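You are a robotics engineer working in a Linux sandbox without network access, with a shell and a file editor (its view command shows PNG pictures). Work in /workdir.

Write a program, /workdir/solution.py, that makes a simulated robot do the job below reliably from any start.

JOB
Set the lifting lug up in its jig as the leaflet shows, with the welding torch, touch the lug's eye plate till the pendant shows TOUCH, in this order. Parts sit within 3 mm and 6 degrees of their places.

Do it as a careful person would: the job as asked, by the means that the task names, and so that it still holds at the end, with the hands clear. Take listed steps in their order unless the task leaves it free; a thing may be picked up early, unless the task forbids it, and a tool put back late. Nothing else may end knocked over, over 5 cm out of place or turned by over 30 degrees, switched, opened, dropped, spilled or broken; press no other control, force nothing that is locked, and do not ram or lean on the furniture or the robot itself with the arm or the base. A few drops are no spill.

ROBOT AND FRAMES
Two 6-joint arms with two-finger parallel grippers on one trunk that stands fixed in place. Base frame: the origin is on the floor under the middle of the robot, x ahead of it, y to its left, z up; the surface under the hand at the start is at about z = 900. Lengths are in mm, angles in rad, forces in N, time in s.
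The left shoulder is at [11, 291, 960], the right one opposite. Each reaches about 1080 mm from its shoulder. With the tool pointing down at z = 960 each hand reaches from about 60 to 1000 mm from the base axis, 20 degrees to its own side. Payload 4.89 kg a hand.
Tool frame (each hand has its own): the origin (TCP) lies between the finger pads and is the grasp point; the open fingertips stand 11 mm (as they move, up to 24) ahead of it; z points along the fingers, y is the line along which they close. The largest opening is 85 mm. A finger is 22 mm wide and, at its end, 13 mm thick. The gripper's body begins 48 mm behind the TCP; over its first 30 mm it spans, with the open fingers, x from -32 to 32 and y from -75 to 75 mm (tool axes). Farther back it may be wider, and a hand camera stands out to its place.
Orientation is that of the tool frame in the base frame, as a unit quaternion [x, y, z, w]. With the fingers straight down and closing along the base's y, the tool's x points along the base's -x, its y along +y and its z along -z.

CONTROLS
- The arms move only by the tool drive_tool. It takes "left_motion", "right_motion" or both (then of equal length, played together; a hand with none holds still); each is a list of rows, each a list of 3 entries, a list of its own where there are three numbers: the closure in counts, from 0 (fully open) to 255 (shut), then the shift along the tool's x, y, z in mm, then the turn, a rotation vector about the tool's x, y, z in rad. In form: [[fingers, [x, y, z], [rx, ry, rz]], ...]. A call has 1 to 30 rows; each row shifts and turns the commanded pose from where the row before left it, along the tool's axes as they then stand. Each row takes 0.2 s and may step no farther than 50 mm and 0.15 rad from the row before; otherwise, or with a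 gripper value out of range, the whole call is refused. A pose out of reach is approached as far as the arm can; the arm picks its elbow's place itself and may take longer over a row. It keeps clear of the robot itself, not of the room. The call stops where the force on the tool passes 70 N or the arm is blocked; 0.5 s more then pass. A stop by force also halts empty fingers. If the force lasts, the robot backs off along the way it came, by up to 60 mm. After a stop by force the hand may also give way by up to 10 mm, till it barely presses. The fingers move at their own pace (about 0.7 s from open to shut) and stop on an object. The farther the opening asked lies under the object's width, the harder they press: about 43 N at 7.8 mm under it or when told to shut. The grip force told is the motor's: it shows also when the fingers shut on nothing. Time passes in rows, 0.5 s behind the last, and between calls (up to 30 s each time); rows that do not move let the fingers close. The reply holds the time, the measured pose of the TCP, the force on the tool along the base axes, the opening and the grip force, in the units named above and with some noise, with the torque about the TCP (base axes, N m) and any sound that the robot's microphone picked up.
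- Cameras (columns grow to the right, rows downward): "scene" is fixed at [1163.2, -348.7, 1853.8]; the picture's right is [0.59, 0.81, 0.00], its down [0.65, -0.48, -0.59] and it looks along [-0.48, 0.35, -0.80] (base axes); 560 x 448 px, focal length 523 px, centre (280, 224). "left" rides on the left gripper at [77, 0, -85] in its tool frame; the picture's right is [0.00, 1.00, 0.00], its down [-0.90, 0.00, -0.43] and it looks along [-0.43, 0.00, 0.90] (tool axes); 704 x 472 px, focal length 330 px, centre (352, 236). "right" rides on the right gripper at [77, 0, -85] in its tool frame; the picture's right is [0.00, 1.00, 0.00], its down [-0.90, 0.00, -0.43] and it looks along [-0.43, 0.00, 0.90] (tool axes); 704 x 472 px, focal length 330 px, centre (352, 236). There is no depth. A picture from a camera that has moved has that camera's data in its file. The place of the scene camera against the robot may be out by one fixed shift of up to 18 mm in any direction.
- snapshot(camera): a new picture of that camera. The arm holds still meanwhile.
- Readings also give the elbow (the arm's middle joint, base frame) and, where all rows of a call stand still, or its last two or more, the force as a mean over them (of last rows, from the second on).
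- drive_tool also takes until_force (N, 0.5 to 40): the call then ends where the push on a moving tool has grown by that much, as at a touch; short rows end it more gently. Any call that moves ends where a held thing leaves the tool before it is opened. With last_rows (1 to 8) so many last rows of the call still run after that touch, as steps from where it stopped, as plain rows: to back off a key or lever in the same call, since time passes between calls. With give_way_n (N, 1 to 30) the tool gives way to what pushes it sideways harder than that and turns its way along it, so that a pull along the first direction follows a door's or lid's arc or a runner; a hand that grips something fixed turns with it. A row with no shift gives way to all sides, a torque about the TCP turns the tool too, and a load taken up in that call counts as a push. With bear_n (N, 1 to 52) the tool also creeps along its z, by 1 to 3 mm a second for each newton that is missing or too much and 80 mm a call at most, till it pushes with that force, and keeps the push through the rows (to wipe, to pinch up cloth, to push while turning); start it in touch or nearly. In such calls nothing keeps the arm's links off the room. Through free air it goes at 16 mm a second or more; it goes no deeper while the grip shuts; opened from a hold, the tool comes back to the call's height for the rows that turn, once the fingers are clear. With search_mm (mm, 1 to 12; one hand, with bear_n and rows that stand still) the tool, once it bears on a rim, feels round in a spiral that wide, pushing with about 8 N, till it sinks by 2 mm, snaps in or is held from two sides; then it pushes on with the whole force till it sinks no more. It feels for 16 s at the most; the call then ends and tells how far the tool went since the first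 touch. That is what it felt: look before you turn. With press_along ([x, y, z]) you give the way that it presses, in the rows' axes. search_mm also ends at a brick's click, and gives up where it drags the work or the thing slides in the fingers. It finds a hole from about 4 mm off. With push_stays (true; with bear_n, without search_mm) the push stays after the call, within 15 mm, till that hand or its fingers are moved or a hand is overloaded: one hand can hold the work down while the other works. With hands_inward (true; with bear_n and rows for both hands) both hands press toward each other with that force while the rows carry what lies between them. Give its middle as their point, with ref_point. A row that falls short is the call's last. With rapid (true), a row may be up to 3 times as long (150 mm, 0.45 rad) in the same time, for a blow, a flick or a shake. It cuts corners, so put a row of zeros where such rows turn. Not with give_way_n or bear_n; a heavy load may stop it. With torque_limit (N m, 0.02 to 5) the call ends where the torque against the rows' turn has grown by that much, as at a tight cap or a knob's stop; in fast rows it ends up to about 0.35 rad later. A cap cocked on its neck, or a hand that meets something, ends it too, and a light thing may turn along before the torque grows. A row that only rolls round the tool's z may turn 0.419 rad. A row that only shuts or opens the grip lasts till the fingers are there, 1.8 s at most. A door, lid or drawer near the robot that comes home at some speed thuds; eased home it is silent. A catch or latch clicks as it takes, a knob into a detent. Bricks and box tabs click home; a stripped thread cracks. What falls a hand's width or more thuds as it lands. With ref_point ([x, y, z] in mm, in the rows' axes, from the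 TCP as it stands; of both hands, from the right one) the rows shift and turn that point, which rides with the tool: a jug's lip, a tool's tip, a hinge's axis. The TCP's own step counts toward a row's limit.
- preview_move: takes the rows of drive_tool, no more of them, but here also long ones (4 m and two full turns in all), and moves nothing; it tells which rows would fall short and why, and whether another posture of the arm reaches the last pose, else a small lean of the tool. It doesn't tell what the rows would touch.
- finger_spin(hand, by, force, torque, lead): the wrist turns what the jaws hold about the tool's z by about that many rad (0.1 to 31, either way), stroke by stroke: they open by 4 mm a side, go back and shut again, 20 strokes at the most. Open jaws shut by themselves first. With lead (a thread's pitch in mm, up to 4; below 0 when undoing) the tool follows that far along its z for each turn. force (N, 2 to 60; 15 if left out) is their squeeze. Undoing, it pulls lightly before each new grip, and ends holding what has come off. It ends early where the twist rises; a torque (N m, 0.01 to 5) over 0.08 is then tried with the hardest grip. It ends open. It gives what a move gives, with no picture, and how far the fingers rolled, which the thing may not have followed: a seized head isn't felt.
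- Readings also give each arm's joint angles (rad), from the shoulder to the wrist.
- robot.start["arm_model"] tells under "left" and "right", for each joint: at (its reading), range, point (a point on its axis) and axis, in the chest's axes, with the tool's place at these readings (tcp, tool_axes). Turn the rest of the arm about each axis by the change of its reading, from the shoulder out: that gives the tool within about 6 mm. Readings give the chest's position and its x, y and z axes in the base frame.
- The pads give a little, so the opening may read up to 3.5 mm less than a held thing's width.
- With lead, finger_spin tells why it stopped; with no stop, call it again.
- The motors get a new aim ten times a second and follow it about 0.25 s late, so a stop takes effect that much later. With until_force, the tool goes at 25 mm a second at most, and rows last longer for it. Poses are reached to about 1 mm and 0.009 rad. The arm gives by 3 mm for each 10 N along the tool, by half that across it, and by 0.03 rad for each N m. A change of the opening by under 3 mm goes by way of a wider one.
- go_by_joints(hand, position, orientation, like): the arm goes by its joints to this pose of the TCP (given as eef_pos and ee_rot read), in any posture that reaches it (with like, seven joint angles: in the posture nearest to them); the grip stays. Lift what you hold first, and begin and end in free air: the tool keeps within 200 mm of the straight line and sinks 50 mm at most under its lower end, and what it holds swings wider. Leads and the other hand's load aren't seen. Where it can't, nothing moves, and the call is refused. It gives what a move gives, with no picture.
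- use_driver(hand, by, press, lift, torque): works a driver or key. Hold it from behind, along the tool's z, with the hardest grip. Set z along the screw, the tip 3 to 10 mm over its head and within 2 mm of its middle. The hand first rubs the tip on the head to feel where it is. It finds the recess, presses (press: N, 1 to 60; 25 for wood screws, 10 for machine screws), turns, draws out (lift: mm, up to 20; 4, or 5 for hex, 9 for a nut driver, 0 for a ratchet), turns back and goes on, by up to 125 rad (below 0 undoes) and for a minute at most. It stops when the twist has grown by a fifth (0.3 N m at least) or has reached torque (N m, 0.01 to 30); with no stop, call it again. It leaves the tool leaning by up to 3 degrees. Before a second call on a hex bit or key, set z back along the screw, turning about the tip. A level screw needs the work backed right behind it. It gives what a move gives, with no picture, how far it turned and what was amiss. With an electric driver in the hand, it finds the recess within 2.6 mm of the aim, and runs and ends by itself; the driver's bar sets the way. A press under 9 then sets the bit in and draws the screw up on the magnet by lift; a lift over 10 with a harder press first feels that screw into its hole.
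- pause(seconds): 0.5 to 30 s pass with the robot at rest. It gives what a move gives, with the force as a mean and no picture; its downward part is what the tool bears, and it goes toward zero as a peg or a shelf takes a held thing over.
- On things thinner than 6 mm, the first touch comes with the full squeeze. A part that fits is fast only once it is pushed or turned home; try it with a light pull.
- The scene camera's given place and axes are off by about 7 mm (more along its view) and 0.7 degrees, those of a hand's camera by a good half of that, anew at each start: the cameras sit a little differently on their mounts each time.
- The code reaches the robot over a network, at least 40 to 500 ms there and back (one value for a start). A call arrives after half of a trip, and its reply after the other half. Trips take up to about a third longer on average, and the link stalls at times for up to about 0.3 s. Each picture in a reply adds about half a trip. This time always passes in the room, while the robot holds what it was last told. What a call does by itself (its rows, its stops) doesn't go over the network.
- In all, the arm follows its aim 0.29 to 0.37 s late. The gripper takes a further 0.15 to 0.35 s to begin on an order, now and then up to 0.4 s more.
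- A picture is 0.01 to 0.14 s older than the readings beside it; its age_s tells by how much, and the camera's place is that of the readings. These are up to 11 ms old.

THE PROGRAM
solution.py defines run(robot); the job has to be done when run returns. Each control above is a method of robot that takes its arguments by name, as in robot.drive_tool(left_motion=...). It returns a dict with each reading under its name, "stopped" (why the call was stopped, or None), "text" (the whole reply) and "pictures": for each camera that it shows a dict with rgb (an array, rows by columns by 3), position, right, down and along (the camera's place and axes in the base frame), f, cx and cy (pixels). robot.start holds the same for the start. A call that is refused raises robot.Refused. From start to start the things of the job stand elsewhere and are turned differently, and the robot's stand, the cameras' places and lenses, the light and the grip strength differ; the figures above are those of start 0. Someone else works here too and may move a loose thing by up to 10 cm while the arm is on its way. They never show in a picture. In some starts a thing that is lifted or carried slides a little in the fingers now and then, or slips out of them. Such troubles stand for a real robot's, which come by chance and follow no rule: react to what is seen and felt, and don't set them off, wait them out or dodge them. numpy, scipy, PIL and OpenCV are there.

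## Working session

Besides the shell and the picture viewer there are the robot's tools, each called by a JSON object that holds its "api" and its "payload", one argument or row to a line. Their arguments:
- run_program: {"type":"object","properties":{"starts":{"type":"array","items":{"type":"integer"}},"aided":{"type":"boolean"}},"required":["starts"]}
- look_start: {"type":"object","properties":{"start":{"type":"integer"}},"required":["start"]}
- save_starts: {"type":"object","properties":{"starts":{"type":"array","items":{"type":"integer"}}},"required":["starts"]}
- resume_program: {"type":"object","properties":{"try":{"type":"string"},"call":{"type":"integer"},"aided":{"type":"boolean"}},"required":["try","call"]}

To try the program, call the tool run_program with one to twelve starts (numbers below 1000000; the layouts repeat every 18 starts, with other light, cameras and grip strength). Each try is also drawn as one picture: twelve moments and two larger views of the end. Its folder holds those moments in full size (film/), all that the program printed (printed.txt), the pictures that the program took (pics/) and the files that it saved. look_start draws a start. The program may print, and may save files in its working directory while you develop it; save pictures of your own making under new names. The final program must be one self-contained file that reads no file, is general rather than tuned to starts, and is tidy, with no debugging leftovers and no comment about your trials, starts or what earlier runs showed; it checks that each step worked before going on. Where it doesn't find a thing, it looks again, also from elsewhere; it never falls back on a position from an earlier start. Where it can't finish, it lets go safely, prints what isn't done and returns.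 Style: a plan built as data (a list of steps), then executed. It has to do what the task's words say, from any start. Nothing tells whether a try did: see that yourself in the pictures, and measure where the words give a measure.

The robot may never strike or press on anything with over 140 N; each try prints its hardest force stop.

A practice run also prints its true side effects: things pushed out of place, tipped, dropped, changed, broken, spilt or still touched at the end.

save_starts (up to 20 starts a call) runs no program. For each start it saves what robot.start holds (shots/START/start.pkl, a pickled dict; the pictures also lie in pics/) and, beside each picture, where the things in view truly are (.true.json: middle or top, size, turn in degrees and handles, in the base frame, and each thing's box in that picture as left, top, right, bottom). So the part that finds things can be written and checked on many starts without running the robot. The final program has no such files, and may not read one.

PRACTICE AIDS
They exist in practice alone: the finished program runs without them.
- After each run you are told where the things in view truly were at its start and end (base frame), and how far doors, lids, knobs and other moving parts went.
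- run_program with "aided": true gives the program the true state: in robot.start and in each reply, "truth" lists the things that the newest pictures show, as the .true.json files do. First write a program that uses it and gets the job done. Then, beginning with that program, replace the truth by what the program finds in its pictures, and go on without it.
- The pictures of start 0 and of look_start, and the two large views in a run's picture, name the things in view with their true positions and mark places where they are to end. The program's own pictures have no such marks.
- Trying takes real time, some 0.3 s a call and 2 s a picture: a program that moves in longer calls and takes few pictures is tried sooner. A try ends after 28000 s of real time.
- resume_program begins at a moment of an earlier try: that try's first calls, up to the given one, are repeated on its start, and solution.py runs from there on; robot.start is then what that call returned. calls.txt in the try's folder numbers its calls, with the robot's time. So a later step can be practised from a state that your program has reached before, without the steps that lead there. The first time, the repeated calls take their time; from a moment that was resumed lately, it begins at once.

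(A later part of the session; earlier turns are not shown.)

{"api": "run_program", "payload": {
  "starts": [60,61,50,1008,1009,1010,1012,1013,1017,1018,1020,1021],
  "aided": true
}}

```text
start 60: the program ran to its end; ended at 350 s after 135 calls; force stops 0; side effects: none; picture: runs/029_start60/film.png
truly, at the start (base frame, mm): lug jig middle [545.0, 154.0, 946.0], turned 117.0 degrees; slotted pad middle [472.0, -17.0, 920.0], turned 93.0 degrees; eye plate middle [583.0, -155.0, 949.0], turned -90.0 degrees; gusset middle [583.0, -2.0, 929.0], turned 0.0 degrees; gusset middle [583.0, -62.0, 929.0], turned 0.0 degrees; locating pin middle [511.0, -164.0, 930.0], turned -90.0 degrees; welding torch middle [904.0, 238.0, 917.0], turned 118.0 degrees; parts board middle [535.0, -100.0, 915.0], turned -90.0 degrees; arc enable button middle [682.0, -174.0, 961.0], slid to -0.0 (shut 0.0, open 2.0); clear button middle [683.0, -209.0, 963.0], slid to -0.0 (shut 0.0, open 2.0)
truly, at the end (base frame, mm): lug jig middle [545.0, 154.0, 946.0], turned 117.0 degrees; slotted pad middle [554.0, 158.0, 920.0], turned 117.0 degrees; eye plate middle [554.0, 158.0, 955.0], turned 117.0 degrees; gusset middle [539.0, -32.0, 910.0], turned -25.0 degrees; gusset middle [541.0, 151.0, 936.0], turned -153.0 degrees; locating pin middle [511.0, -164.0, 930.0], turned -90.0 degrees; welding torch middle [904.0, 238.0, 917.0], turned 118.0 degrees; parts board middle [535.0, -100.0, 915.0], turned -90.0 degrees; arc enable button middle [682.0, -174.0, 961.0], slid to -0.0 (shut 0.0, open 2.0); clear button middle [683.0, -209.0, 963.0], slid to -0.0 (shut 0.0, open 2.0); voltage trim knob middle [722.0, -164.0, 971.0], turned to -0.0 degrees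 (shut -90.0, open 90.0); gas test button middle [685.0, -244.0, 961.0], slid to -0.0 (shut 0.0, open 2.0); wire jog button middle [686.0, -279.0, 961.0], slid to -0.0 (shut 0.0, open 2.0); pendant power switch middle [762.0, -164.0, 964.0], turned to 12.0 degrees (shut -12.0, open 12.0); control pendant middle [731.0, -225.0, 933.0], turned -88.0 degrees; jog direction switch middle [727.0, -280.0, 964.0], turned to -12.0 degrees (shut -12.0, open 12.0)
truly, parts that move: arc enable button slides from 0 (shut) to 2 (open) mm: -0 at the start, -0 to -0 on the way, -0 at the end; clear button slides from 0 (shut) to 2 (open) mm: -0 at the start, -0 to -0 on the way, -0 at the end; voltage trim knob turns from -90 (shut) to 90 (open) degrees: -0 at the start, -0 to -0 on the way, -0 at the end; gas test button slides from 0 (shut) to 2 (open) mm: -0 at the start, -0 to -0 on the way, -0 at the end; pendant power switch turns from -12 (shut) to 12 (open) degrees: 12 at the start, 12 to 12 on the way, 12 at the end; wire jog button slides from 0 (shut) to 2 (open) mm: -0 at the start, -0 to -0 on the way, -0 at the end; jog direction switch turns from -12 (shut) to 12 (open) degrees: -12 at the start, -12 to -12 on the way, -12 at the end; emergency stop button slides from 0 (shut) to 5 (open) mm: 0 at the start, 0 to 0 on the way, 0 at the end
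trouble (stand a gusset on the other side): the thing slipped out of the fingers
trouble (stand a gusset on the other side): the outer gusset was not found
trouble (stand a gusset on the other side): the outer gusset was not found
trouble (stand a gusset on the other side): the outer gusset was not found
not done: stand a gusset on the other side; push the pin through the eye plate and the post; take the torch; touch the eye plate till the pendant shows TOUCH; put the torch back; look the lug over and take the hands clear
calls 135 pics 32 real 785 cpu 97

start 61: the program ran to its end; ended at 493 s after 188 calls; force stops 0; side effects: none; picture: runs/029_start61/film.png
truly, at the start (base frame, mm): lug jig middle [467.0, 39.0, 946.0], turned 165.0 degrees; slotted pad middle [410.0, -163.0, 920.0], turned -43.0 degrees; eye plate middle [533.0, -305.0, 949.0], turned -90.0 degrees; gusset middle [533.0, -152.0, 929.0], turned 0.0 degrees; gusset middle [533.0, -212.0, 929.0], turned 0.0 degrees; locating pin middle [461.0, -315.0, 930.0], turned -90.0 degrees; welding torch middle [854.0, 88.0, 917.0], turned 118.0 degrees; arc enable button middle [632.0, -324.0, 961.0], slid to -0.0 (shut 0.0, open 2.0); voltage trim knob middle [672.0, -314.0, 971.0], turned to -0.0 degrees (shut -90.0, open 90.0); clear button middle [633.0, -359.0, 963.0], slid to -0.0 (shut 0.0, open 2.0); parts board middle [485.0, -250.0, 915.0], turned -90.0 degrees; gas test button middle [635.0, -394.0, 961.0], slid to -0.0 (shut 0.0, open 2.0); pendant power switch middle [712.0, -314.0, 964.0], turned to 12.0 degrees (shut -12.0, open 12.0); leaflet middle [485.0, 355.0, 1033.0], turned -90.0 degrees; wire jog button middle [636.0, -429.0, 961.0], slid to -0.0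 (shut 0.0, open 2.0); control pendant middle [681.0, -375.0, 933.0], turned -88.0 degrees
truly, at the end (base frame, mm): lug jig middle [467.0, 39.0, 946.0], turned 165.0 degrees; slotted pad middle [470.0, 49.0, 920.0], turned -15.0 degrees; eye plate middle [470.0, 49.0, 955.0], turned 165.0 degrees; gusset middle [474.0, 63.0, 936.0], turned 75.0 degrees; gusset middle [466.0, 34.0, 936.0], turned -105.0 degrees; locating pin middle [468.0, 41.0, 972.0], turned 163.0 degrees; welding torch middle [854.0, 88.0, 917.0], turned 118.0 degrees; parts board middle [485.0, -250.0, 915.0], turned -90.0 degrees; arc enable button middle [632.0, -324.0, 961.0], slid to -0.0 (shut 0.0, open 2.0); clear button middle [633.0, -359.0, 963.0], slid to -0.0 (shut 0.0, open 2.0); voltage trim knob middle [672.0, -314.0, 971.0], turned to -0.0 degrees (shut -90.0, open 90.0); gas test button middle [635.0, -394.0, 961.0], slid to -0.0 (shut 0.0, open 2.0); pendant power switch middle [712.0, -314.0, 964.0], turned to 12.0 degrees (shut -12.0, open 12.0); wire jog button middle [636.0, -429.0, 961.0], slid to -0.0 (shut 0.0, open 2.0); control pendant middle [681.0, -375.0, 933.0], turned -88.0 degrees; jog direction switch middle [677.0, -431.0, 964.0], turned to -12.0 degrees (shut -12.0, open 12.0)
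truly, parts that move: arc enable button slides from 0 (shut) to 2 (open) mm: -0 at the start, -0 to -0 on the way, -0 at the end; voltage trim knob turns from -90 (shut) to 90 (open) degrees: -0 at the start, -0 to -0 on the way, -0 at the end; clear button slides from 0 (shut) to 2 (open) mm: -0 at the start, -0 to -0 on the way, -0 at the end; gas test button slides from 0 (shut) to 2 (open) mm: -0 at the start, -0 to -0 on the way, -0 at the end; pendant power switch turns from -12 (shut) to 12 (open) degrees: 12 at the start, 12 to 12 on the way, 12 at the end; wire jog button slides from 0 (shut) to 2 (open) mm: -0 at the start, -0 to -0 on the way, -0 at the end; jog direction switch turns from -12 (shut) to 12 (open) degrees: -12 at the start, -12 to -12 on the way, -12 at the end; torch trigger turns from 0 (shut) to 9 (open) degrees: -0 at the start, -0 to -0 on the way, -0 at the end
trouble (stand a gusset between the eye plate and the post): the inner gusset was not found
trouble (stand a gusset between the eye plate and the post): the inner gusset was not found
trouble (stand a gusset between the eye plate and the post): the inner gusset was not found
not done: stand a gusset between the eye plate and the post; push the pin through the eye plate and the post; take the torch; touch the eye plate till the pendant shows TOUCH; put the torch back; look the lug over and take the hands clear
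calls 188 pics 41 real 1001 cpu 117

start 50: the program ran to its end; ended at 633 s after 224 calls; force stops 0; side effects: none; picture: runs/029_start50/film.png
truly, at the start (base frame, mm): lug jig middle [552.0, 113.0, 946.0], turned 132.0 degrees; slotted pad middle [550.0, -123.0, 918.0], turned 41.0 degrees; eye plate middle [633.0, -205.0, 949.0], turned -90.0 degrees; gusset middle [633.0, -52.0, 929.0], turned 0.0 degrees; gusset middle [633.0, -112.0, 929.0], turned 0.0 degrees; locating pin middle [561.0, -214.0, 930.0], turned -90.0 degrees; welding torch middle [954.0, 188.0, 917.0], turned 118.0 degrees; leaflet middle [585.0, 455.0, 1033.0], turned -90.0 degrees; parts board middle [585.0, -150.0, 915.0], turned -90.0 degrees; steel base plate middle [740.0, 253.0, 905.0], turned -90.0 degrees; short stop pin middle [729.0, 370.0, 910.0], turned -90.0 degrees; upright steel tab middle [782.0, 245.0, 929.0], turned -90.0 degrees; arc enable button middle [732.0, -224.0, 961.0], slid to -0.0 (shut 0.0, open 2.0); clear button middle [733.0, -259.0, 963.0], slid to -0.0 (shut 0.0, open 2.0); red welding magnet middle [830.0, 282.0, 943.0], turned 0.0 degrees; gas test button middle [735.0, -294.0, 961.0], slid to -0.0 (shut 0.0, open 2.0)
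truly, at the end (base frame, mm): lug jig middle [552.0, 113.0, 946.0], turned 132.0 degrees; slotted pad middle [559.0, 120.0, 920.0], turned -48.0 degrees; eye plate middle [559.0, 119.0, 955.0], turned 132.0 degrees; gusset middle [570.0, 130.0, 936.0], turned 42.0 degrees; gusset middle [548.0, 109.0, 936.0], turned -138.0 degrees; locating pin middle [542.0, 104.0, 972.0], turned 131.0 degrees; welding torch middle [733.0, 186.0, 1090.0], turned 66.0 degrees; torch trigger middle [741.0, 181.0, 1092.0], turned to -0.0 degrees (shut 0.0, open 9.0); upright steel tab middle [782.0, 245.0, 929.0], turned -90.0 degrees; red welding magnet middle [830.0, 282.0, 943.0], turned 0.0 degrees; steel base plate middle [740.0, 253.0, 905.0], turned -90.0 degrees; torch nozzle middle [581.0, 148.0, 1095.0], turned 66.0 degrees; short stop pin middle [729.0, 370.0, 910.0], turned -90.0 degrees; parts board middle [585.0, -150.0, 915.0], turned -90.0 degrees; arc enable button middle [732.0, -224.0, 961.0], slid to -0.0 (shut 0.0, open 2.0); clear button middle [733.0, -259.0, 963.0], slid to -0.0 (shut 0.0, open 2.0)
truly, parts that move: arc enable button slides from 0 (shut) to 2 (open) mm: -0 at the start, -0 to -0 on the way, -0 at the end; clear button slides from 0 (shut) to 2 (open) mm: -0 at the start, -0 to -0 on the way, -0 at the end; gas test button slides from 0 (shut) to 2 (open) mm: -0 at the start, -0 to -0 on the way, -0 at the end; voltage trim knob turns from -90 (shut) to 90 (open) degrees: -0 at the start, -0 to -0 on the way, -0 at the end; pendant power switch turns from -12 (shut) to 12 (open) degrees: 12 at the start, 12 to 12 on the way, 12 at the end; jog direction switch turns from -12 (shut) to 12 (open) degrees: -12 at the start, -12 to -12 on the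 way, -12 at the end; emergency stop button slides from 0 (shut) to 5 (open) mm: 0 at the start, 0 to 0 on the way, 0 at the end; wire jog button slides from 0 (shut) to 2 (open) mm: -0 at the start, -0 to -0 on the way, -0 at the end
trouble (touch the eye plate till the pendant shows TOUCH): there is no room to bring the torch to the eye plate
trouble (touch the eye plate till the pendant shows TOUCH): there is no room to bring the torch to the eye plate
trouble (touch the eye plate till the pendant shows TOUCH): there is no room to bring the torch to the eye plate
trouble (touch the eye plate till the pendant shows TOUCH): there is no room to bring the torch to the eye plate
not done: touch the eye plate till the pendant shows TOUCH; put the torch back; look the lug over and take the hands clear
calls 224 pics 52 real 1295 cpu 200

start 1008: the program ran to its end; ended at 359 s after 128 calls; force stops 0; side effects: none; picture: runs/029_start1008/film.png
truly, at the start (base frame, mm): lug jig middle [435.0, 15.0, 946.0], turned -90.0 degrees; slotted pad middle [390.0, -227.0, 918.0], turned -76.0 degrees; eye plate middle [483.0, -305.0, 949.0], turned -90.0 degrees; gusset middle [483.0, -152.0, 929.0], turned 0.0 degrees; gusset middle [483.0, -212.0, 929.0], turned 0.0 degrees; locating pin middle [411.0, -314.0, 930.0], turned -90.0 degrees; welding torch middle [804.0, 88.0, 917.0], turned 118.0 degrees; upright steel tab middle [632.0, 145.0, 929.0], turned -90.0 degrees; red welding magnet middle [680.0, 182.0, 943.0], turned 0.0 degrees; steel base plate middle [590.0, 153.0, 905.0], turned -90.0 degrees; clear button middle [583.0, -359.0, 963.0], slid to -0.0 (shut 0.0, open 2.0); arc enable button middle [582.0, -324.0, 961.0], slid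 to -0.0 (shut 0.0, open 2.0); gas test button middle [585.0, -394.0, 961.0], slid to -0.0 (shut 0.0, open 2.0); voltage trim knob middle [622.0, -314.0, 971.0], turned to -0.0 degrees (shut -90.0, open 90.0); wire jog button middle [586.0, -429.0, 961.0], slid to -0.0 (shut 0.0, open 2.0); short stop pin middle [579.0, 270.0, 910.0], turned -90.0 degrees
truly, at the end (base frame, mm): lug jig middle [435.0, 15.0, 946.0], turned -90.0 degrees; slotted pad middle [362.0, -121.0, 913.0], turned -165.0 degrees; eye plate middle [483.0, -305.0, 949.0], turned -90.0 degrees; gusset middle [447.0, -140.0, 919.0], turned 48.0 degrees; locating pin middle [399.0, -182.0, 920.0], turned 94.0 degrees; welding torch middle [804.0, 88.0, 917.0], turned 118.0 degrees; parts board middle [435.0, -250.0, 915.0], turned -90.0 degrees; arc enable button middle [582.0, -324.0, 961.0], slid to -0.0 (shut 0.0, open 2.0); voltage trim knob middle [622.0, -314.0, 971.0], turned to -0.0 degrees (shut -90.0, open 90.0); clear button middle [583.0, -359.0, 963.0], slid to -0.0 (shut 0.0, open 2.0); gas test button middle [585.0, -394.0, 961.0], slid to -0.0 (shut 0.0, open 2.0); pendant power switch middle [662.0, -314.0, 964.0], turned to 12.0 degrees (shut -12.0, open 12.0); control pendant middle [631.0, -375.0, 933.0], turned -88.0 degrees; wire jog button middle [586.0, -429.0, 961.0], slid to -0.0 (shut 0.0, open 2.0); jog direction switch middle [627.0, -430.0, 964.0], turned to -12.0 degrees (shut -12.0, open 12.0); emergency stop button middle [662.0, -429.0, 979.0], slid to 0.0 (shut 0.0, open 5.0)
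truly, parts that move: clear button slides from 0 (shut) to 2 (open) mm: -0 at the start, -0 to -0 on the way, -0 at the end; arc enable button slides from 0 (shut) to 2 (open) mm: -0 at the start, -0 to -0 on the way, -0 at the end; gas test button slides from 0 (shut) to 2 (open) mm: -0 at the start, -0 to -0 on the way, -0 at the end; voltage trim knob turns from -90 (shut) to 90 (open) degrees: -0 at the start, -0 to -0 on the way, -0 at the end; wire jog button slides from 0 (shut) to 2 (open) mm: -0 at the start, -0 to -0 on the way, -0 at the end; jog direction switch turns from -12 (shut) to 12 (open) degrees: -12 at the start, -12 to -12 on the way, -12 at the end; emergency stop button slides from 0 (shut) to 5 (open) mm: 0 at the start, 0 to 0 on the way, 0 at the end; pendant power switch turns from -12 (shut) to 12 (open) degrees: 12 at the start, 12 to 12 on the way, 12 at the end
calls 128 pics 35 real 739 cpu 75

start 1009: the program ran to its end; ended at 401 s after 143 calls; force stops 0; side effects: none; picture: runs/029_start1009/film.png
truly, at the start (base frame, mm): lug jig middle [585.0, 115.0, 946.0], turned -90.0 degrees; slotted pad middle [538.0, -36.0, 917.0], turned 65.0 degrees; eye plate middle [633.0, -205.0, 949.0], turned -90.0 degrees; gusset middle [633.0, -52.0, 929.0], turned 0.0 degrees; gusset middle [633.0, -112.0, 929.0], turned 0.0 degrees; locating pin middle [561.0, -215.0, 930.0], turned -90.0 degrees; welding torch middle [954.0, 188.0, 917.0], turned 118.0 degrees; parts board middle [585.0, -150.0, 915.0], turned -90.0 degrees; arc enable button middle [732.0, -224.0, 961.0], slid to -0.0 (shut 0.0, open 2.0); clear button middle [733.0, -259.0, 963.0], slid to -0.0 (shut 0.0, open 2.0); leaflet middle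 [582.0, 455.0, 1033.0], turned -90.0 degrees; gas test button middle [735.0, -294.0, 961.0], slid to -0.0 (shut 0.0, open 2.0); wire jog button middle [736.0, -329.0, 961.0], slid to -0.0 (shut 0.0, open 2.0); voltage trim knob middle [772.0, -214.0, 971.0], turned to -0.0 degrees (shut -90.0, open 90.0); jog direction switch middle [777.0, -331.0, 964.0], turned to -12.0 degrees (shut -12.0, open 12.0); control pendant middle [781.0, -275.0, 933.0], turned -88.0 degrees
truly, at the end (base frame, mm): lug jig middle [585.0, 115.0, 946.0], turned -90.0 degrees; slotted pad middle [575.0, 115.0, 920.0], turned -90.0 degrees; eye plate middle [506.0, 111.0, 915.0], turned -104.0 degrees; gusset middle [579.0, 14.0, 902.0], turned 150.0 degrees; gusset middle [622.0, 74.0, 918.0], turned -142.0 degrees; locating pin middle [506.0, -21.0, 916.0], turned 63.0 degrees; welding torch middle [954.0, 188.0, 917.0], turned 118.0 degrees; parts board middle [585.0, -151.0, 915.0], turned -90.0 degrees; steel base plate middle [741.0, 253.0, 905.0], turned -90.0 degrees; upright steel tab middle [782.0, 245.0, 929.0], turned -90.0 degrees; arc enable button middle [732.0, -224.0, 961.0], slid to -0.0 (shut 0.0, open 2.0); voltage trim knob middle [772.0, -214.0, 971.0], turned to -0.0 degrees (shut -90.0, open 90.0); leaflet middle [582.0, 455.0, 1033.0], turned -90.0 degrees; red welding magnet middle [830.0, 282.0, 943.0], turned 0.0 degrees; torch nozzle middle [887.0, 46.0, 917.0], turned 118.0 degrees; short stop pin middle [729.0, 370.0, 910.0], turned -90.0 degrees
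truly, parts that move: arc enable button slides from 0 (shut) to 2 (open) mm: -0 at the start, -0 to -0 on the way, -0 at the end; clear button slides from 0 (shut) to 2 (open) mm: -0 at the start, -0 to -0 on the way, -0 at the end; gas test button slides from 0 (shut) to 2 (open) mm: -0 at the start, -0 to -0 on the way, -0 at the end; wire jog button slides from 0 (shut) to 2 (open) mm: -0 at the start, -0 to -0 on the way, -0 at the end; voltage trim knob turns from -90 (shut) to 90 (open) degrees: -0 at the start, -0 to -0 on the way, -0 at the end; jog direction switch turns from -12 (shut) to 12 (open) degrees: -12 at the start, -12 to -12 on the way, -12 at the end; pendant power switch turns from -12 (shut) to 12 (open) degrees: 12 at the start, 12 to 12 on the way, 12 at the end; emergency stop button slides from 0 (shut) to 5 (open) mm: 0 at the start, 0 to 0 on the way, 0 at the end
calls 143 pics 35 real 842 cpu 95

start 1010: the program ran to its end; ended at 382 s after 145 calls; force stops 0; side effects: none; picture: runs/029_start1010/film.png
truly, at the start (base frame, mm): lug jig middle [585.0, 15.0, 946.0], turned -90.0 degrees; slotted pad middle [514.0, -153.0, 920.0], turned 179.0 degrees; eye plate middle [633.0, -305.0, 949.0], turned -90.0 degrees; gusset middle [633.0, -152.0, 929.0], turned 0.0 degrees; gusset middle [633.0, -212.0, 929.0], turned 0.0 degrees; locating pin middle [561.0, -315.0, 930.0], turned -90.0 degrees; welding torch middle [954.0, 88.0, 917.0], turned 118.0 degrees; leaflet middle [585.0, 355.0, 1033.0], turned -90.0 degrees; parts board middle [585.0, -250.0, 915.0], turned -90.0 degrees; arc enable button middle [732.0, -324.0, 961.0], slid to -0.0 (shut 0.0, open 2.0); clear button middle [733.0, -359.0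, 963.0], slid to -0.0 (shut 0.0, open 2.0); gas test button middle [735.0, -394.0, 961.0], slid to -0.0 (shut 0.0, open 2.0); voltage trim knob middle [772.0, -314.0, 971.0], turned to -0.0 degrees (shut -90.0, open 90.0); short stop pin middle [729.0, 270.0, 910.0], turned -90.0 degrees; steel base plate middle [741.0, 153.0, 905.0], turned -90.0 degrees; upright steel tab middle [782.0, 145.0, 929.0], turned -90.0 degrees
truly, at the end (base frame, mm): lug jig middle [585.0, 15.0, 946.0], turned -90.0 degrees; slotted pad middle [575.0, 15.0, 920.0], turned -90.0 degrees; eye plate middle [599.0, -115.0, 911.0], turned 168.0 degrees; gusset middle [611.0, -91.0, 902.0], turned -21.0 degrees; gusset middle [633.0, -196.0, 924.0], turned 0.0 degrees; locating pin middle [492.0, -136.0, 915.0], turned -96.0 degrees; welding torch middle [954.0, 88.0, 917.0], turned 118.0 degrees; parts board middle [585.0, -251.0, 915.0], turned -90.0 degrees; arc enable button middle [732.0, -324.0, 961.0], slid to -0.0 (shut 0.0, open 2.0); voltage trim knob middle [772.0, -314.0, 971.0], turned to -0.0 degrees (shut -90.0, open 90.0); clear button middle [733.0, -359.0, 963.0], slid to -0.0 (shut 0.0, open 2.0); steel base plate middle [741.0, 153.0, 905.0], turned -90.0 degrees; pendant power switch middle [812.0, -314.0, 964.0], turned to 12.0 degrees (shut -12.0, open 12.0); upright steel tab middle [782.0, 145.0, 929.0], turned -90.0 degrees; control pendant middle [781.0, -375.0, 933.0], turned -88.0 degrees; torch nozzle middle [887.0, -54.0, 917.0], turned 118.0 degrees
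truly, parts that move: arc enable button slides from 0 (shut) to 2 (open) mm: -0 at the start, -0 to -0 on the way, -0 at the end; clear button slides from 0 (shut) to 2 (open) mm: -0 at the start, -0 to -0 on the way, -0 at the end; gas test button slides from 0 (shut) to 2 (open) mm: -0 at the start, -0 to -0 on the way, -0 at the end; voltage trim knob turns from -90 (shut) to 90 (open) degrees: -0 at the start, -0 to -0 on the way, -0 at the end; pendant power switch turns from -12 (shut) to 12 (open) degrees: 12 at the start, 12 to 12 on the way, 12 at the end; jog direction switch turns from -12 (shut) to 12 (open) degrees: -12 at the start, -12 to -12 on the way, -12 at the end; torch trigger turns from 0 (shut) to 9 (open) degrees: -0 at the start, -0 to -0 on the way, -0 at the end; emergency stop button slides from 0 (shut) to 5 (open) mm: 0 at the start, 0 to 0 on the way, 0 at the end
calls 145 pics 35 real 809 cpu 91

start 1012: the program ran to its end; ended at 322 s after 134 calls; force stops 0; side effects: none; picture: runs/029_start1012/film.png
truly, at the start (base frame, mm): lug jig middle [485.0, 65.0, 946.0], turned -90.0 degrees; slotted pad middle [439.0, -164.0, 920.0], turned 48.0 degrees; eye plate middle [550.0, -262.0, 949.0], turned -86.0 degrees; gusset middle [540.0, -110.0, 929.0], turned 4.0 degrees; gusset middle [544.0, -169.0, 929.0], turned 4.0 degrees; locating pin middle [479.0, -276.0, 930.0], turned -86.0 degrees; welding torch middle [854.0, 138.0, 917.0], turned 118.0 degrees; arc enable button middle [632.0, -274.0, 961.0], slid to -0.0 (shut 0.0, open 2.0); clear button middle [633.0, -309.0, 963.0], slid to -0.0 (shut 0.0, open 2.0); voltage trim knob middle [672.0, -264.0, 971.0], turned to -0.0 degrees (shut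 -90.0, open 90.0); parts board middle [498.0, -211.0, 915.0], turned -86.0 degrees; gas test button middle [635.0, -344.0, 961.0], slid to -0.0 (shut 0.0, open 2.0); leaflet middle [485.0, 405.0, 1033.0], turned -90.0 degrees; pendant power switch middle [712.0, -264.0, 964.0], turned to 12.0 degrees (shut -12.0, open 12.0); wire jog button middle [636.0, -379.0, 961.0], slid to -0.0 (shut 0.0, open 2.0); control pendant middle [681.0, -325.0, 933.0], turned -88.0 degrees
truly, at the end (base frame, mm): lug jig middle [485.0, 65.0, 946.0], turned -90.0 degrees; slotted pad middle [475.0, 65.0, 920.0], turned 90.0 degrees; eye plate middle [494.0, -49.0, 925.0], turned 152.0 degrees; gusset middle [521.0, -81.0, 927.0], turned 41.0 degrees; gusset middle [603.0, -105.0, 910.0], turned 164.0 degrees; locating pin middle [480.0, -77.0, 916.0], turned -156.0 degrees; welding torch middle [854.0, 138.0, 917.0], turned 118.0 degrees; parts board middle [498.0, -212.0, 915.0], turned -86.0 degrees; arc enable button middle [632.0, -274.0, 961.0], slid to -0.0 (shut 0.0, open 2.0); voltage trim knob middle [672.0, -264.0, 971.0], turned to -0.0 degrees (shut -90.0, open 90.0); clear button middle [633.0, -309.0, 963.0], slid to -0.0 (shut 0.0, open 2.0); pendant power switch middle [712.0, -264.0, 964.0], turned to 12.0 degrees (shut -12.0, open 12.0); gas test button middle [635.0, -344.0, 961.0], slid to -0.0 (shut 0.0, open 2.0); steel base plate middle [641.0, 203.0, 905.0], turned -90.0 degrees; upright steel tab middle [682.0, 195.0, 929.0], turned -90.0 degrees; control pendant middle [681.0, -325.0, 933.0], turned -88.0 degrees
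truly, parts that move: arc enable button slides from 0 (shut) to 2 (open) mm: -0 at the start, -0 to -0 on the way, -0 at the end; clear button slides from 0 (shut) to 2 (open) mm: -0 at the start, -0 to -0 on the way, -0 at the end; voltage trim knob turns from -90 (shut) to 90 (open) degrees: -0 at the start, -0 to -0 on the way, -0 at the end; gas test button slides from 0 (shut) to 2 (open) mm: -0 at the start, -0 to -0 on the way, -0 at the end; pendant power switch turns from -12 (shut) to 12 (open) degrees: 12 at the start, 12 to 12 on the way, 12 at the end; wire jog button slides from 0 (shut) to 2 (open) mm: -0 at the start, -0 to -0 on the way, -0 at the end; jog direction switch turns from -12 (shut) to 12 (open) degrees: -12 at the start, -12 to -12 on the way, -12 at the end; emergency stop button slides from 0 (shut) to 5 (open) mm: 0 at the start, 0 to 0 on the way, 0 at the end
calls 134 pics 35 real 741 cpu 90

start 1013: the program ran to its end; ended at 343 s after 144 calls; force stops 0; side effects: none; picture: runs/029_start1013/film.png
truly, at the start (base frame, mm): lug jig middle [585.0, 65.0, 946.0], turned -90.0 degrees; slotted pad middle [523.0, -143.0, 920.0], turned 137.0 degrees; eye plate middle [633.0, -255.0, 949.0], turned -90.0 degrees; gusset middle [633.0, -102.0, 929.0], turned 0.0 degrees; gusset middle [633.0, -162.0, 929.0], turned 0.0 degrees; locating pin middle [561.0, -265.0, 930.0], turned -90.0 degrees; welding torch middle [954.0, 138.0, 917.0], turned 118.0 degrees; parts board middle [585.0, -200.0, 915.0], turned -90.0 degrees; clear button middle [733.0, -309.0, 963.0], slid to -0.0 (shut 0.0, open 2.0); arc enable button middle [732.0, -274.0, 961.0], slid to -0.0 (shut 0.0, open 2.0); gas test button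 middle [735.0, -344.0, 961.0], slid to -0.0 (shut 0.0, open 2.0); wire jog button middle [736.0, -379.0, 961.0], slid to -0.0 (shut 0.0, open 2.0); voltage trim knob middle [772.0, -264.0, 971.0], turned to -0.0 degrees (shut -90.0, open 90.0); jog direction switch middle [777.0, -381.0, 964.0], turned to -12.0 degrees (shut -12.0, open 12.0); leaflet middle [585.0, 405.0, 1033.0], turned -90.0 degrees; control pendant middle [781.0, -325.0, 933.0], turned -88.0 degrees
truly, at the end (base frame, mm): lug jig middle [585.0, 65.0, 946.0], turned -90.0 degrees; slotted pad middle [575.0, 65.0, 920.0], turned 90.0 degrees; eye plate middle [633.0, -256.0, 949.0], turned -90.0 degrees; gusset middle [614.0, -74.0, 910.0], turned 93.0 degrees; gusset middle [679.0, -162.0, 915.0], turned 177.0 degrees; locating pin middle [510.0, -243.0, 916.0], turned 124.0 degrees; welding torch middle [954.0, 138.0, 917.0], turned 118.0 degrees; parts board middle [585.0, -200.0, 915.0], turned -90.0 degrees; arc enable button middle [732.0, -274.0, 961.0], slid to -0.0 (shut 0.0, open 2.0); clear button middle [733.0, -309.0, 963.0], slid to -0.0 (shut 0.0, open 2.0); voltage trim knob middle [772.0, -264.0, 971.0], turned to -0.0 degrees (shut -90.0, open 90.0); control pendant middle [781.0, -325.0, 933.0], turned -88.0 degrees; pendant power switch middle [812.0, -264.0, 964.0], turned to 12.0 degrees (shut -12.0, open 12.0); emergency stop button middle [812.0, -379.0, 979.0], slid to 0.0 (shut 0.0, open 5.0)
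truly, parts that move: clear button slides from 0 (shut) to 2 (open) mm: -0 at the start, -0 to -0 on the way, -0 at the end; arc enable button slides from 0 (shut) to 2 (open) mm: -0 at the start, -0 to -0 on the way, -0 at the end; gas test button slides from 0 (shut) to 2 (open) mm: -0 at the start, -0 to -0 on the way, -0 at the end; wire jog button slides from 0 (shut) to 2 (open) mm: -0 at the start, -0 to -0 on the way, -0 at the end; voltage trim knob turns from -90 (shut) to 90 (open) degrees: -0 at the start, -0 to -0 on the way, -0 at the end; jog direction switch turns from -12 (shut) to 12 (open) degrees: -12 at the start, -12 to -12 on the way, -12 at the end; pendant power switch turns from -12 (shut) to 12 (open) degrees: 12 at the start, 12 to 12 on the way, 12 at the end; emergency stop button slides from 0 (shut) to 5 (open) mm: 0 at the start, 0 to 0 on the way, 0 at the end
calls 144 pics 35 real 772 cpu 87

start 1017: the program ran to its end; ended at 324 s after 130 calls; force stops 0; side effects: none; picture: runs/029_start1017/film.png
truly, at the start (base frame, mm): lug jig middle [525.0, 140.0, 946.0], turned 14.0 degrees; slotted pad middle [473.0, -64.0, 920.0], turned -108.0 degrees; eye plate middle [583.0, -205.0, 949.0], turned -90.0 degrees; gusset middle [583.0, -52.0, 929.0], turned 0.0 degrees; gusset middle [583.0, -112.0, 929.0], turned 0.0 degrees; locating pin middle [511.0, -214.0, 930.0], turned -90.0 degrees; welding torch middle [904.0, 188.0, 917.0], turned 118.0 degrees; leaflet middle [535.0, 455.0, 1033.0], turned -90.0 degrees; parts board middle [535.0, -150.0, 915.0], turned -90.0 degrees; steel base plate middle [690.0, 253.0, 905.0], turned -90.0 degrees; upright steel tab middle [732.0, 245.0, 929.0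], turned -90.0 degrees; short stop pin middle [679.0, 370.0, 910.0], turned -90.0 degrees; arc enable button middle [682.0, -224.0, 961.0], slid to -0.0 (shut 0.0, open 2.0); clear button middle [683.0, -259.0, 963.0], slid to -0.0 (shut 0.0, open 2.0); red welding magnet middle [780.0, 282.0, 943.0], turned 0.0 degrees; voltage trim knob middle [722.0, -214.0, 971.0], turned to -0.0 degrees (shut -90.0, open 90.0)
truly, at the end (base frame, mm): lug jig middle [525.0, 140.0, 946.0], turned 14.0 degrees; slotted pad middle [445.0, -33.0, 915.0], turned -56.0 degrees; eye plate middle [583.0, -204.0, 949.0], turned -90.0 degrees; gusset middle [585.0, -70.0, 924.0], turned 0.0 degrees; gusset middle [559.0, -21.0, 927.0], turned 38.0 degrees; locating pin middle [515.0, -126.0, 920.0], turned -166.0 degrees; welding torch middle [904.0, 188.0, 917.0], turned 118.0 degrees; parts board middle [535.0, -150.0, 915.0], turned -90.0 degrees; arc enable button middle [682.0, -224.0, 961.0], slid to -0.0 (shut 0.0, open 2.0); voltage trim knob middle [722.0, -214.0, 971.0], turned to -0.0 degrees (shut -90.0, open 90.0); wire jog button middle [686.0, -329.0, 961.0], slid to -0.0 (shut 0.0, open 2.0); control pendant middle [731.0, -275.0, 933.0], turned -88.0 degrees; pendant power switch middle [762.0, -214.0, 964.0], turned to 12.0 degrees (shut -12.0, open 12.0); jog direction switch middle [727.0, -330.0, 964.0], turned to -12.0 degrees (shut -12.0, open 12.0); emergency stop button middle [762.0, -329.0, 979.0], slid to 0.0 (shut 0.0, open 5.0); leaflet middle [535.0, 455.0, 1033.0], turned -90.0 degrees
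truly, parts that move: arc enable button slides from 0 (shut) to 2 (open) mm: -0 at the start, -0 to -0 on the way, -0 at the end; clear button slides from 0 (shut) to 2 (open) mm: -0 at the start, -0 to -0 on the way, -0 at the end; voltage trim knob turns from -90 (shut) to 90 (open) degrees: -0 at the start, -0 to -0 on the way, -0 at the end; gas test button slides from 0 (shut) to 2 (open) mm: -0 at the start, -0 to -0 on the way, -0 at the end; pendant power switch turns from -12 (shut) to 12 (open) degrees: 12 at the start, 12 to 12 on the way, 12 at the end; jog direction switch turns from -12 (shut) to 12 (open) degrees: -12 at the start, -12 to -12 on the way, -12 at the end; wire jog button slides from 0 (shut) to 2 (open) mm: -0 at the start, -0 to -0 on the way, -0 at the end; emergency stop button slides from 0 (shut) to 5 (open) mm: 0 at the start, 0 to 0 on the way, 0 at the end
calls 130 pics 35 real 771 cpu 91

start 1018: the program ran to its end; ended at 362 s after 136 calls; force stops 0; side effects: none; picture: runs/029_start1018/film.png
truly, at the start (base frame, mm): lug jig middle [408.0, -3.0, 946.0], turned -41.0 degrees; slotted pad middle [390.0, -208.0, 920.0], turned 100.0 degrees; eye plate middle [483.0, -305.0, 949.0], turned -90.0 degrees; gusset middle [483.0, -152.0, 929.0], turned 0.0 degrees; gusset middle [483.0, -212.0, 929.0], turned 0.0 degrees; locating pin middle [411.0, -314.0, 930.0], turned -90.0 degrees; welding torch middle [804.0, 88.0, 917.0], turned 118.0 degrees; arc enable button middle [582.0, -324.0, 961.0], slid to -0.0 (shut 0.0, open 2.0); clear button middle [583.0, -359.0, 963.0], slid to -0.0 (shut 0.0, open 2.0); gas test button middle [585.0, -394.0, 961.0], slid to -0.0 (shut 0.0, open 2.0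); voltage trim knob middle [622.0, -314.0, 971.0], turned to -0.0 degrees (shut -90.0, open 90.0); wire jog button middle [586.0, -429.0, 961.0], slid to -0.0 (shut 0.0, open 2.0); parts board middle [435.0, -250.0, 915.0], turned -90.0 degrees; jog direction switch middle [627.0, -430.0, 964.0], turned to -12.0 degrees (shut -12.0, open 12.0); pendant power switch middle [662.0, -314.0, 964.0], turned to 12.0 degrees (shut -12.0, open 12.0); control pendant middle [631.0, -375.0, 933.0], turned -88.0 degrees
truly, at the end (base frame, mm): lug jig middle [408.0, -3.0, 946.0], turned -41.0 degrees; slotted pad middle [401.0, -11.0, 920.0], turned 139.0 degrees; eye plate middle [483.0, -304.0, 949.0], turned -90.0 degrees; gusset middle [482.0, -71.0, 902.0], turned 128.0 degrees; gusset middle [544.0, -81.0, 902.0], turned 138.0 degrees; locating pin middle [450.0, -240.0, 920.0], turned -8.0 degrees; welding torch middle [804.0, 88.0, 917.0], turned 118.0 degrees; parts board middle [435.0, -249.0, 915.0], turned -90.0 degrees; voltage trim knob middle [622.0, -314.0, 971.0], turned to -0.0 degrees (shut -90.0, open 90.0); gas test button middle [585.0, -394.0, 961.0], slid to -0.0 (shut 0.0, open 2.0); pendant power switch middle [662.0, -314.0, 964.0], turned to 12.0 degrees (shut -12.0, open 12.0); wire jog button middle [586.0, -429.0, 961.0], slid to -0.0 (shut 0.0, open 2.0); control pendant middle [631.0, -375.0, 933.0], turned -88.0 degrees; jog direction switch middle [627.0, -430.0, 964.0], turned to -12.0 degrees (shut -12.0, open 12.0); emergency stop button middle [662.0, -429.0, 979.0], slid to 0.0 (shut 0.0, open 5.0); leaflet middle [435.0, 355.0, 1033.0], turned -90.0 degrees
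truly, parts that move: arc enable button slides from 0 (shut) to 2 (open) mm: -0 at the start, -0 to -0 on the way, -0 at the end; clear button slides from 0 (shut) to 2 (open) mm: -0 at the start, -0 to -0 on the way, -0 at the end; gas test button slides from 0 (shut) to 2 (open) mm: -0 at the start, -0 to -0 on the way, -0 at the end; voltage trim knob turns from -90 (shut) to 90 (open) degrees: -0 at the start, -0 to -0 on the way, -0 at the end; wire jog button slides from 0 (shut) to 2 (open) mm: -0 at the start, -0 to -0 on the way, -0 at the end; jog direction switch turns from -12 (shut) to 12 (open) degrees: -12 at the start, -12 to -12 on the way, -12 at the end; pendant power switch turns from -12 (shut) to 12 (open) degrees: 12 at the start, 12 to 12 on the way, 12 at the end; emergency stop button slides from 0 (shut) to 5 (open) mm: 0 at the start, 0 to 0 on the way, 0 at the end
calls 136 pics 35 real 810 cpu 94

start 1020: the program ran to its end; ended at 332 s after 123 calls; force stops 0; side effects: none; picture: runs/029_start1020/film.png
truly, at the start (base frame, mm): lug jig middle [528.0, 105.0, 946.0], turned 71.0 degrees; slotted pad middle [498.0, -111.0, 920.0], turned -105.0 degrees; eye plate middle [583.0, -205.0, 949.0], turned -90.0 degrees; gusset middle [583.0, -52.0, 929.0], turned 0.0 degrees; gusset middle [583.0, -112.0, 929.0], turned 0.0 degrees; locating pin middle [511.0, -215.0, 930.0], turned -90.0 degrees; welding torch middle [904.0, 188.0, 917.0], turned 118.0 degrees; clear button middle [683.0, -259.0, 963.0], slid to -0.0 (shut 0.0, open 2.0); arc enable button middle [682.0, -224.0, 961.0], slid to -0.0 (shut 0.0, open 2.0); gas test button middle [685.0, -294.0, 961.0], slid to -0.0 (shut 0.0, open 2.0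); wire jog button middle [686.0, -329.0, 961.0], slid to -0.0 (shut 0.0, open 2.0); parts board middle [535.0, -150.0, 915.0], turned -90.0 degrees; voltage trim knob middle [722.0, -214.0, 971.0], turned to -0.0 degrees (shut -90.0, open 90.0); jog direction switch middle [727.0, -331.0, 964.0], turned to -12.0 degrees (shut -12.0, open 12.0); control pendant middle [731.0, -275.0, 933.0], turned -88.0 degrees; emergency stop button middle [762.0, -329.0, 979.0], slid to 0.0 (shut 0.0, open 5.0)
truly, at the end (base frame, mm): lug jig middle [528.0, 105.0, 946.0], turned 71.0 degrees; slotted pad middle [530.0, 24.0, 924.0], turned -101.0 degrees; eye plate middle [528.0, 98.0, 930.0], turned 73.0 degrees; gusset middle [583.0, -53.0, 921.0], turned 2.0 degrees; gusset middle [657.0, 2.0, 911.0], turned -22.0 degrees; locating pin middle [573.0, -20.0, 916.0], turned -44.0 degrees; welding torch middle [904.0, 188.0, 917.0], turned 118.0 degrees; parts board middle [535.0, -150.0, 915.0], turned -90.0 degrees; arc enable button middle [682.0, -224.0, 961.0], slid to -0.0 (shut 0.0, open 2.0); voltage trim knob middle [722.0, -214.0, 971.0], turned to -0.0 degrees (shut -90.0, open 90.0); clear button middle [683.0, -259.0, 963.0], slid to -0.0 (shut 0.0, open 2.0); pendant power switch middle [762.0, -214.0, 964.0], turned to 12.0 degrees (shut -12.0, open 12.0); torch nozzle middle [837.0, 46.0, 917.0], turned 118.0 degrees; gas test button middle [685.0, -294.0, 961.0], slid to -0.0 (shut 0.0, open 2.0); upright steel tab middle [732.0, 245.0, 929.0], turned -90.0 degrees; control pendant middle [731.0, -275.0, 933.0], turned -88.0 degrees
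truly, parts that move: clear button slides from 0 (shut) to 2 (open) mm: -0 at the start, -0 to -0 on the way, -0 at the end; arc enable button slides from 0 (shut) to 2 (open) mm: -0 at the start, -0 to -0 on the way, -0 at the end; gas test button slides from 0 (shut) to 2 (open) mm: -0 at the start, -0 to -0 on the way, -0 at the end; wire jog button slides from 0 (shut) to 2 (open) mm: -0 at the start, -0 to -0 on the way, -0 at the end; voltage trim knob turns from -90 (shut) to 90 (open) degrees: -0 at the start, -0 to -0 on the way, -0 at the end; jog direction switch turns from -12 (shut) to 12 (open) degrees: -12 at the start, -12 to -12 on the way, -12 at the end; emergency stop button slides from 0 (shut) to 5 (open) mm: 0 at the start, 0 to 0 on the way, 0 at the end; pendant power switch turns from -12 (shut) to 12 (open) degrees: 12 at the start, 12 to 12 on the way, 12 at the end
calls 123 pics 35 real 733 cpu 86

start 1021: the program ran to its end; ended at 349 s after 142 calls; force stops 0; side effects: none; picture: runs/029_start1021/film.png
truly, at the start (base frame, mm): lug jig middle [386.0, 113.0, 946.0], turned -179.0 degrees; slotted pad middle [540.0, 99.0, 904.0], turned 158.0 degrees; eye plate middle [483.0, -155.0, 949.0], turned -90.0 degrees; gusset middle [483.0, -2.0, 929.0], turned 0.0 degrees; gusset middle [483.0, -62.0, 929.0], turned 0.0 degrees; locating pin middle [411.0, -164.0, 930.0], turned -90.0 degrees; welding torch middle [804.0, 238.0, 917.0], turned 118.0 degrees; arc enable button middle [582.0, -174.0, 961.0], slid to -0.0 (shut 0.0, open 2.0); clear button middle [583.0, -209.0, 963.0], slid to -0.0 (shut 0.0, open 2.0); voltage trim knob middle [622.0, -164.0, 971.0], turned to -0.0 degrees (shut -90.0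, open 90.0); gas test button middle [585.0, -244.0, 961.0], slid to -0.0 (shut 0.0, open 2.0); parts board middle [435.0, -100.0, 915.0], turned -90.0 degrees; wire jog button middle [586.0, -279.0, 961.0], slid to -0.0 (shut 0.0, open 2.0); pendant power switch middle [662.0, -164.0, 964.0], turned to 12.0 degrees (shut -12.0, open 12.0); jog direction switch middle [627.0, -280.0, 964.0], turned to -12.0 degrees (shut -12.0, open 12.0); control pendant middle [631.0, -225.0, 933.0], turned -88.0 degrees
truly, at the end (base frame, mm): lug jig middle [386.0, 113.0, 946.0], turned -179.0 degrees; slotted pad middle [386.0, 123.0, 920.0], turned 1.0 degrees; eye plate middle [378.0, 239.0, 903.0], turned -145.0 degrees; gusset middle [490.0, 61.0, 902.0], turned -167.0 degrees; gusset middle [445.0, -13.0, 910.0], turned 2.0 degrees; locating pin middle [112.0, -184.0, 57.0], turned -69.0 degrees; welding torch middle [804.0, 238.0, 917.0], turned 118.0 degrees; parts board middle [435.0, -101.0, 915.0], turned -90.0 degrees; arc enable button middle [582.0, -174.0, 961.0], slid to -0.0 (shut 0.0, open 2.0); clear button middle [583.0, -209.0, 963.0], slid to -0.0 (shut 0.0, open 2.0); gas test button middle [585.0, -244.0, 961.0], slid to -0.0 (shut 0.0, open 2.0); wire jog button middle [586.0, -279.0, 961.0], slid to -0.0 (shut 0.0, open 2.0); voltage trim knob middle [622.0, -164.0, 971.0], turned to -0.0 degrees (shut -90.0, open 90.0); control pendant middle [631.0, -225.0, 933.0], turned -88.0 degrees; jog direction switch middle [627.0, -280.0, 964.0], turned to -12.0 degrees (shut -12.0, open 12.0); pendant power switch middle [662.0, -164.0, 964.0], turned to 12.0 degrees (shut -12.0, open 12.0)
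truly, parts that move: arc enable button slides from 0 (shut) to 2 (open) mm: -0 at the start, -0 to -0 on the way, -0 at the end; clear button slides from 0 (shut) to 2 (open) mm: -0 at the start, -0 to -0 on the way, -0 at the end; voltage trim knob turns from -90 (shut) to 90 (open) degrees: -0 at the start, -0 to -0 on the way, -0 at the end; gas test button slides from 0 (shut) to 2 (open) mm: -0 at the start, -0 to -0 on the way, -0 at the end; wire jog button slides from 0 (shut) to 2 (open) mm: -0 at the start, -0 to -0 on the way, -0 at the end; pendant power switch turns from -12 (shut) to 12 (open) degrees: 12 at the start, 12 to 12 on the way, 12 at the end; jog direction switch turns from -12 (shut) to 12 (open) degrees: -12 at the start, -12 to -12 on the way, -12 at the end; emergency stop button slides from 0 (shut) to 5 (open) mm: 0 at the start, 0 to 0 on the way, 0 at the end
calls 142 pics 35 real 814 cpu 91
```

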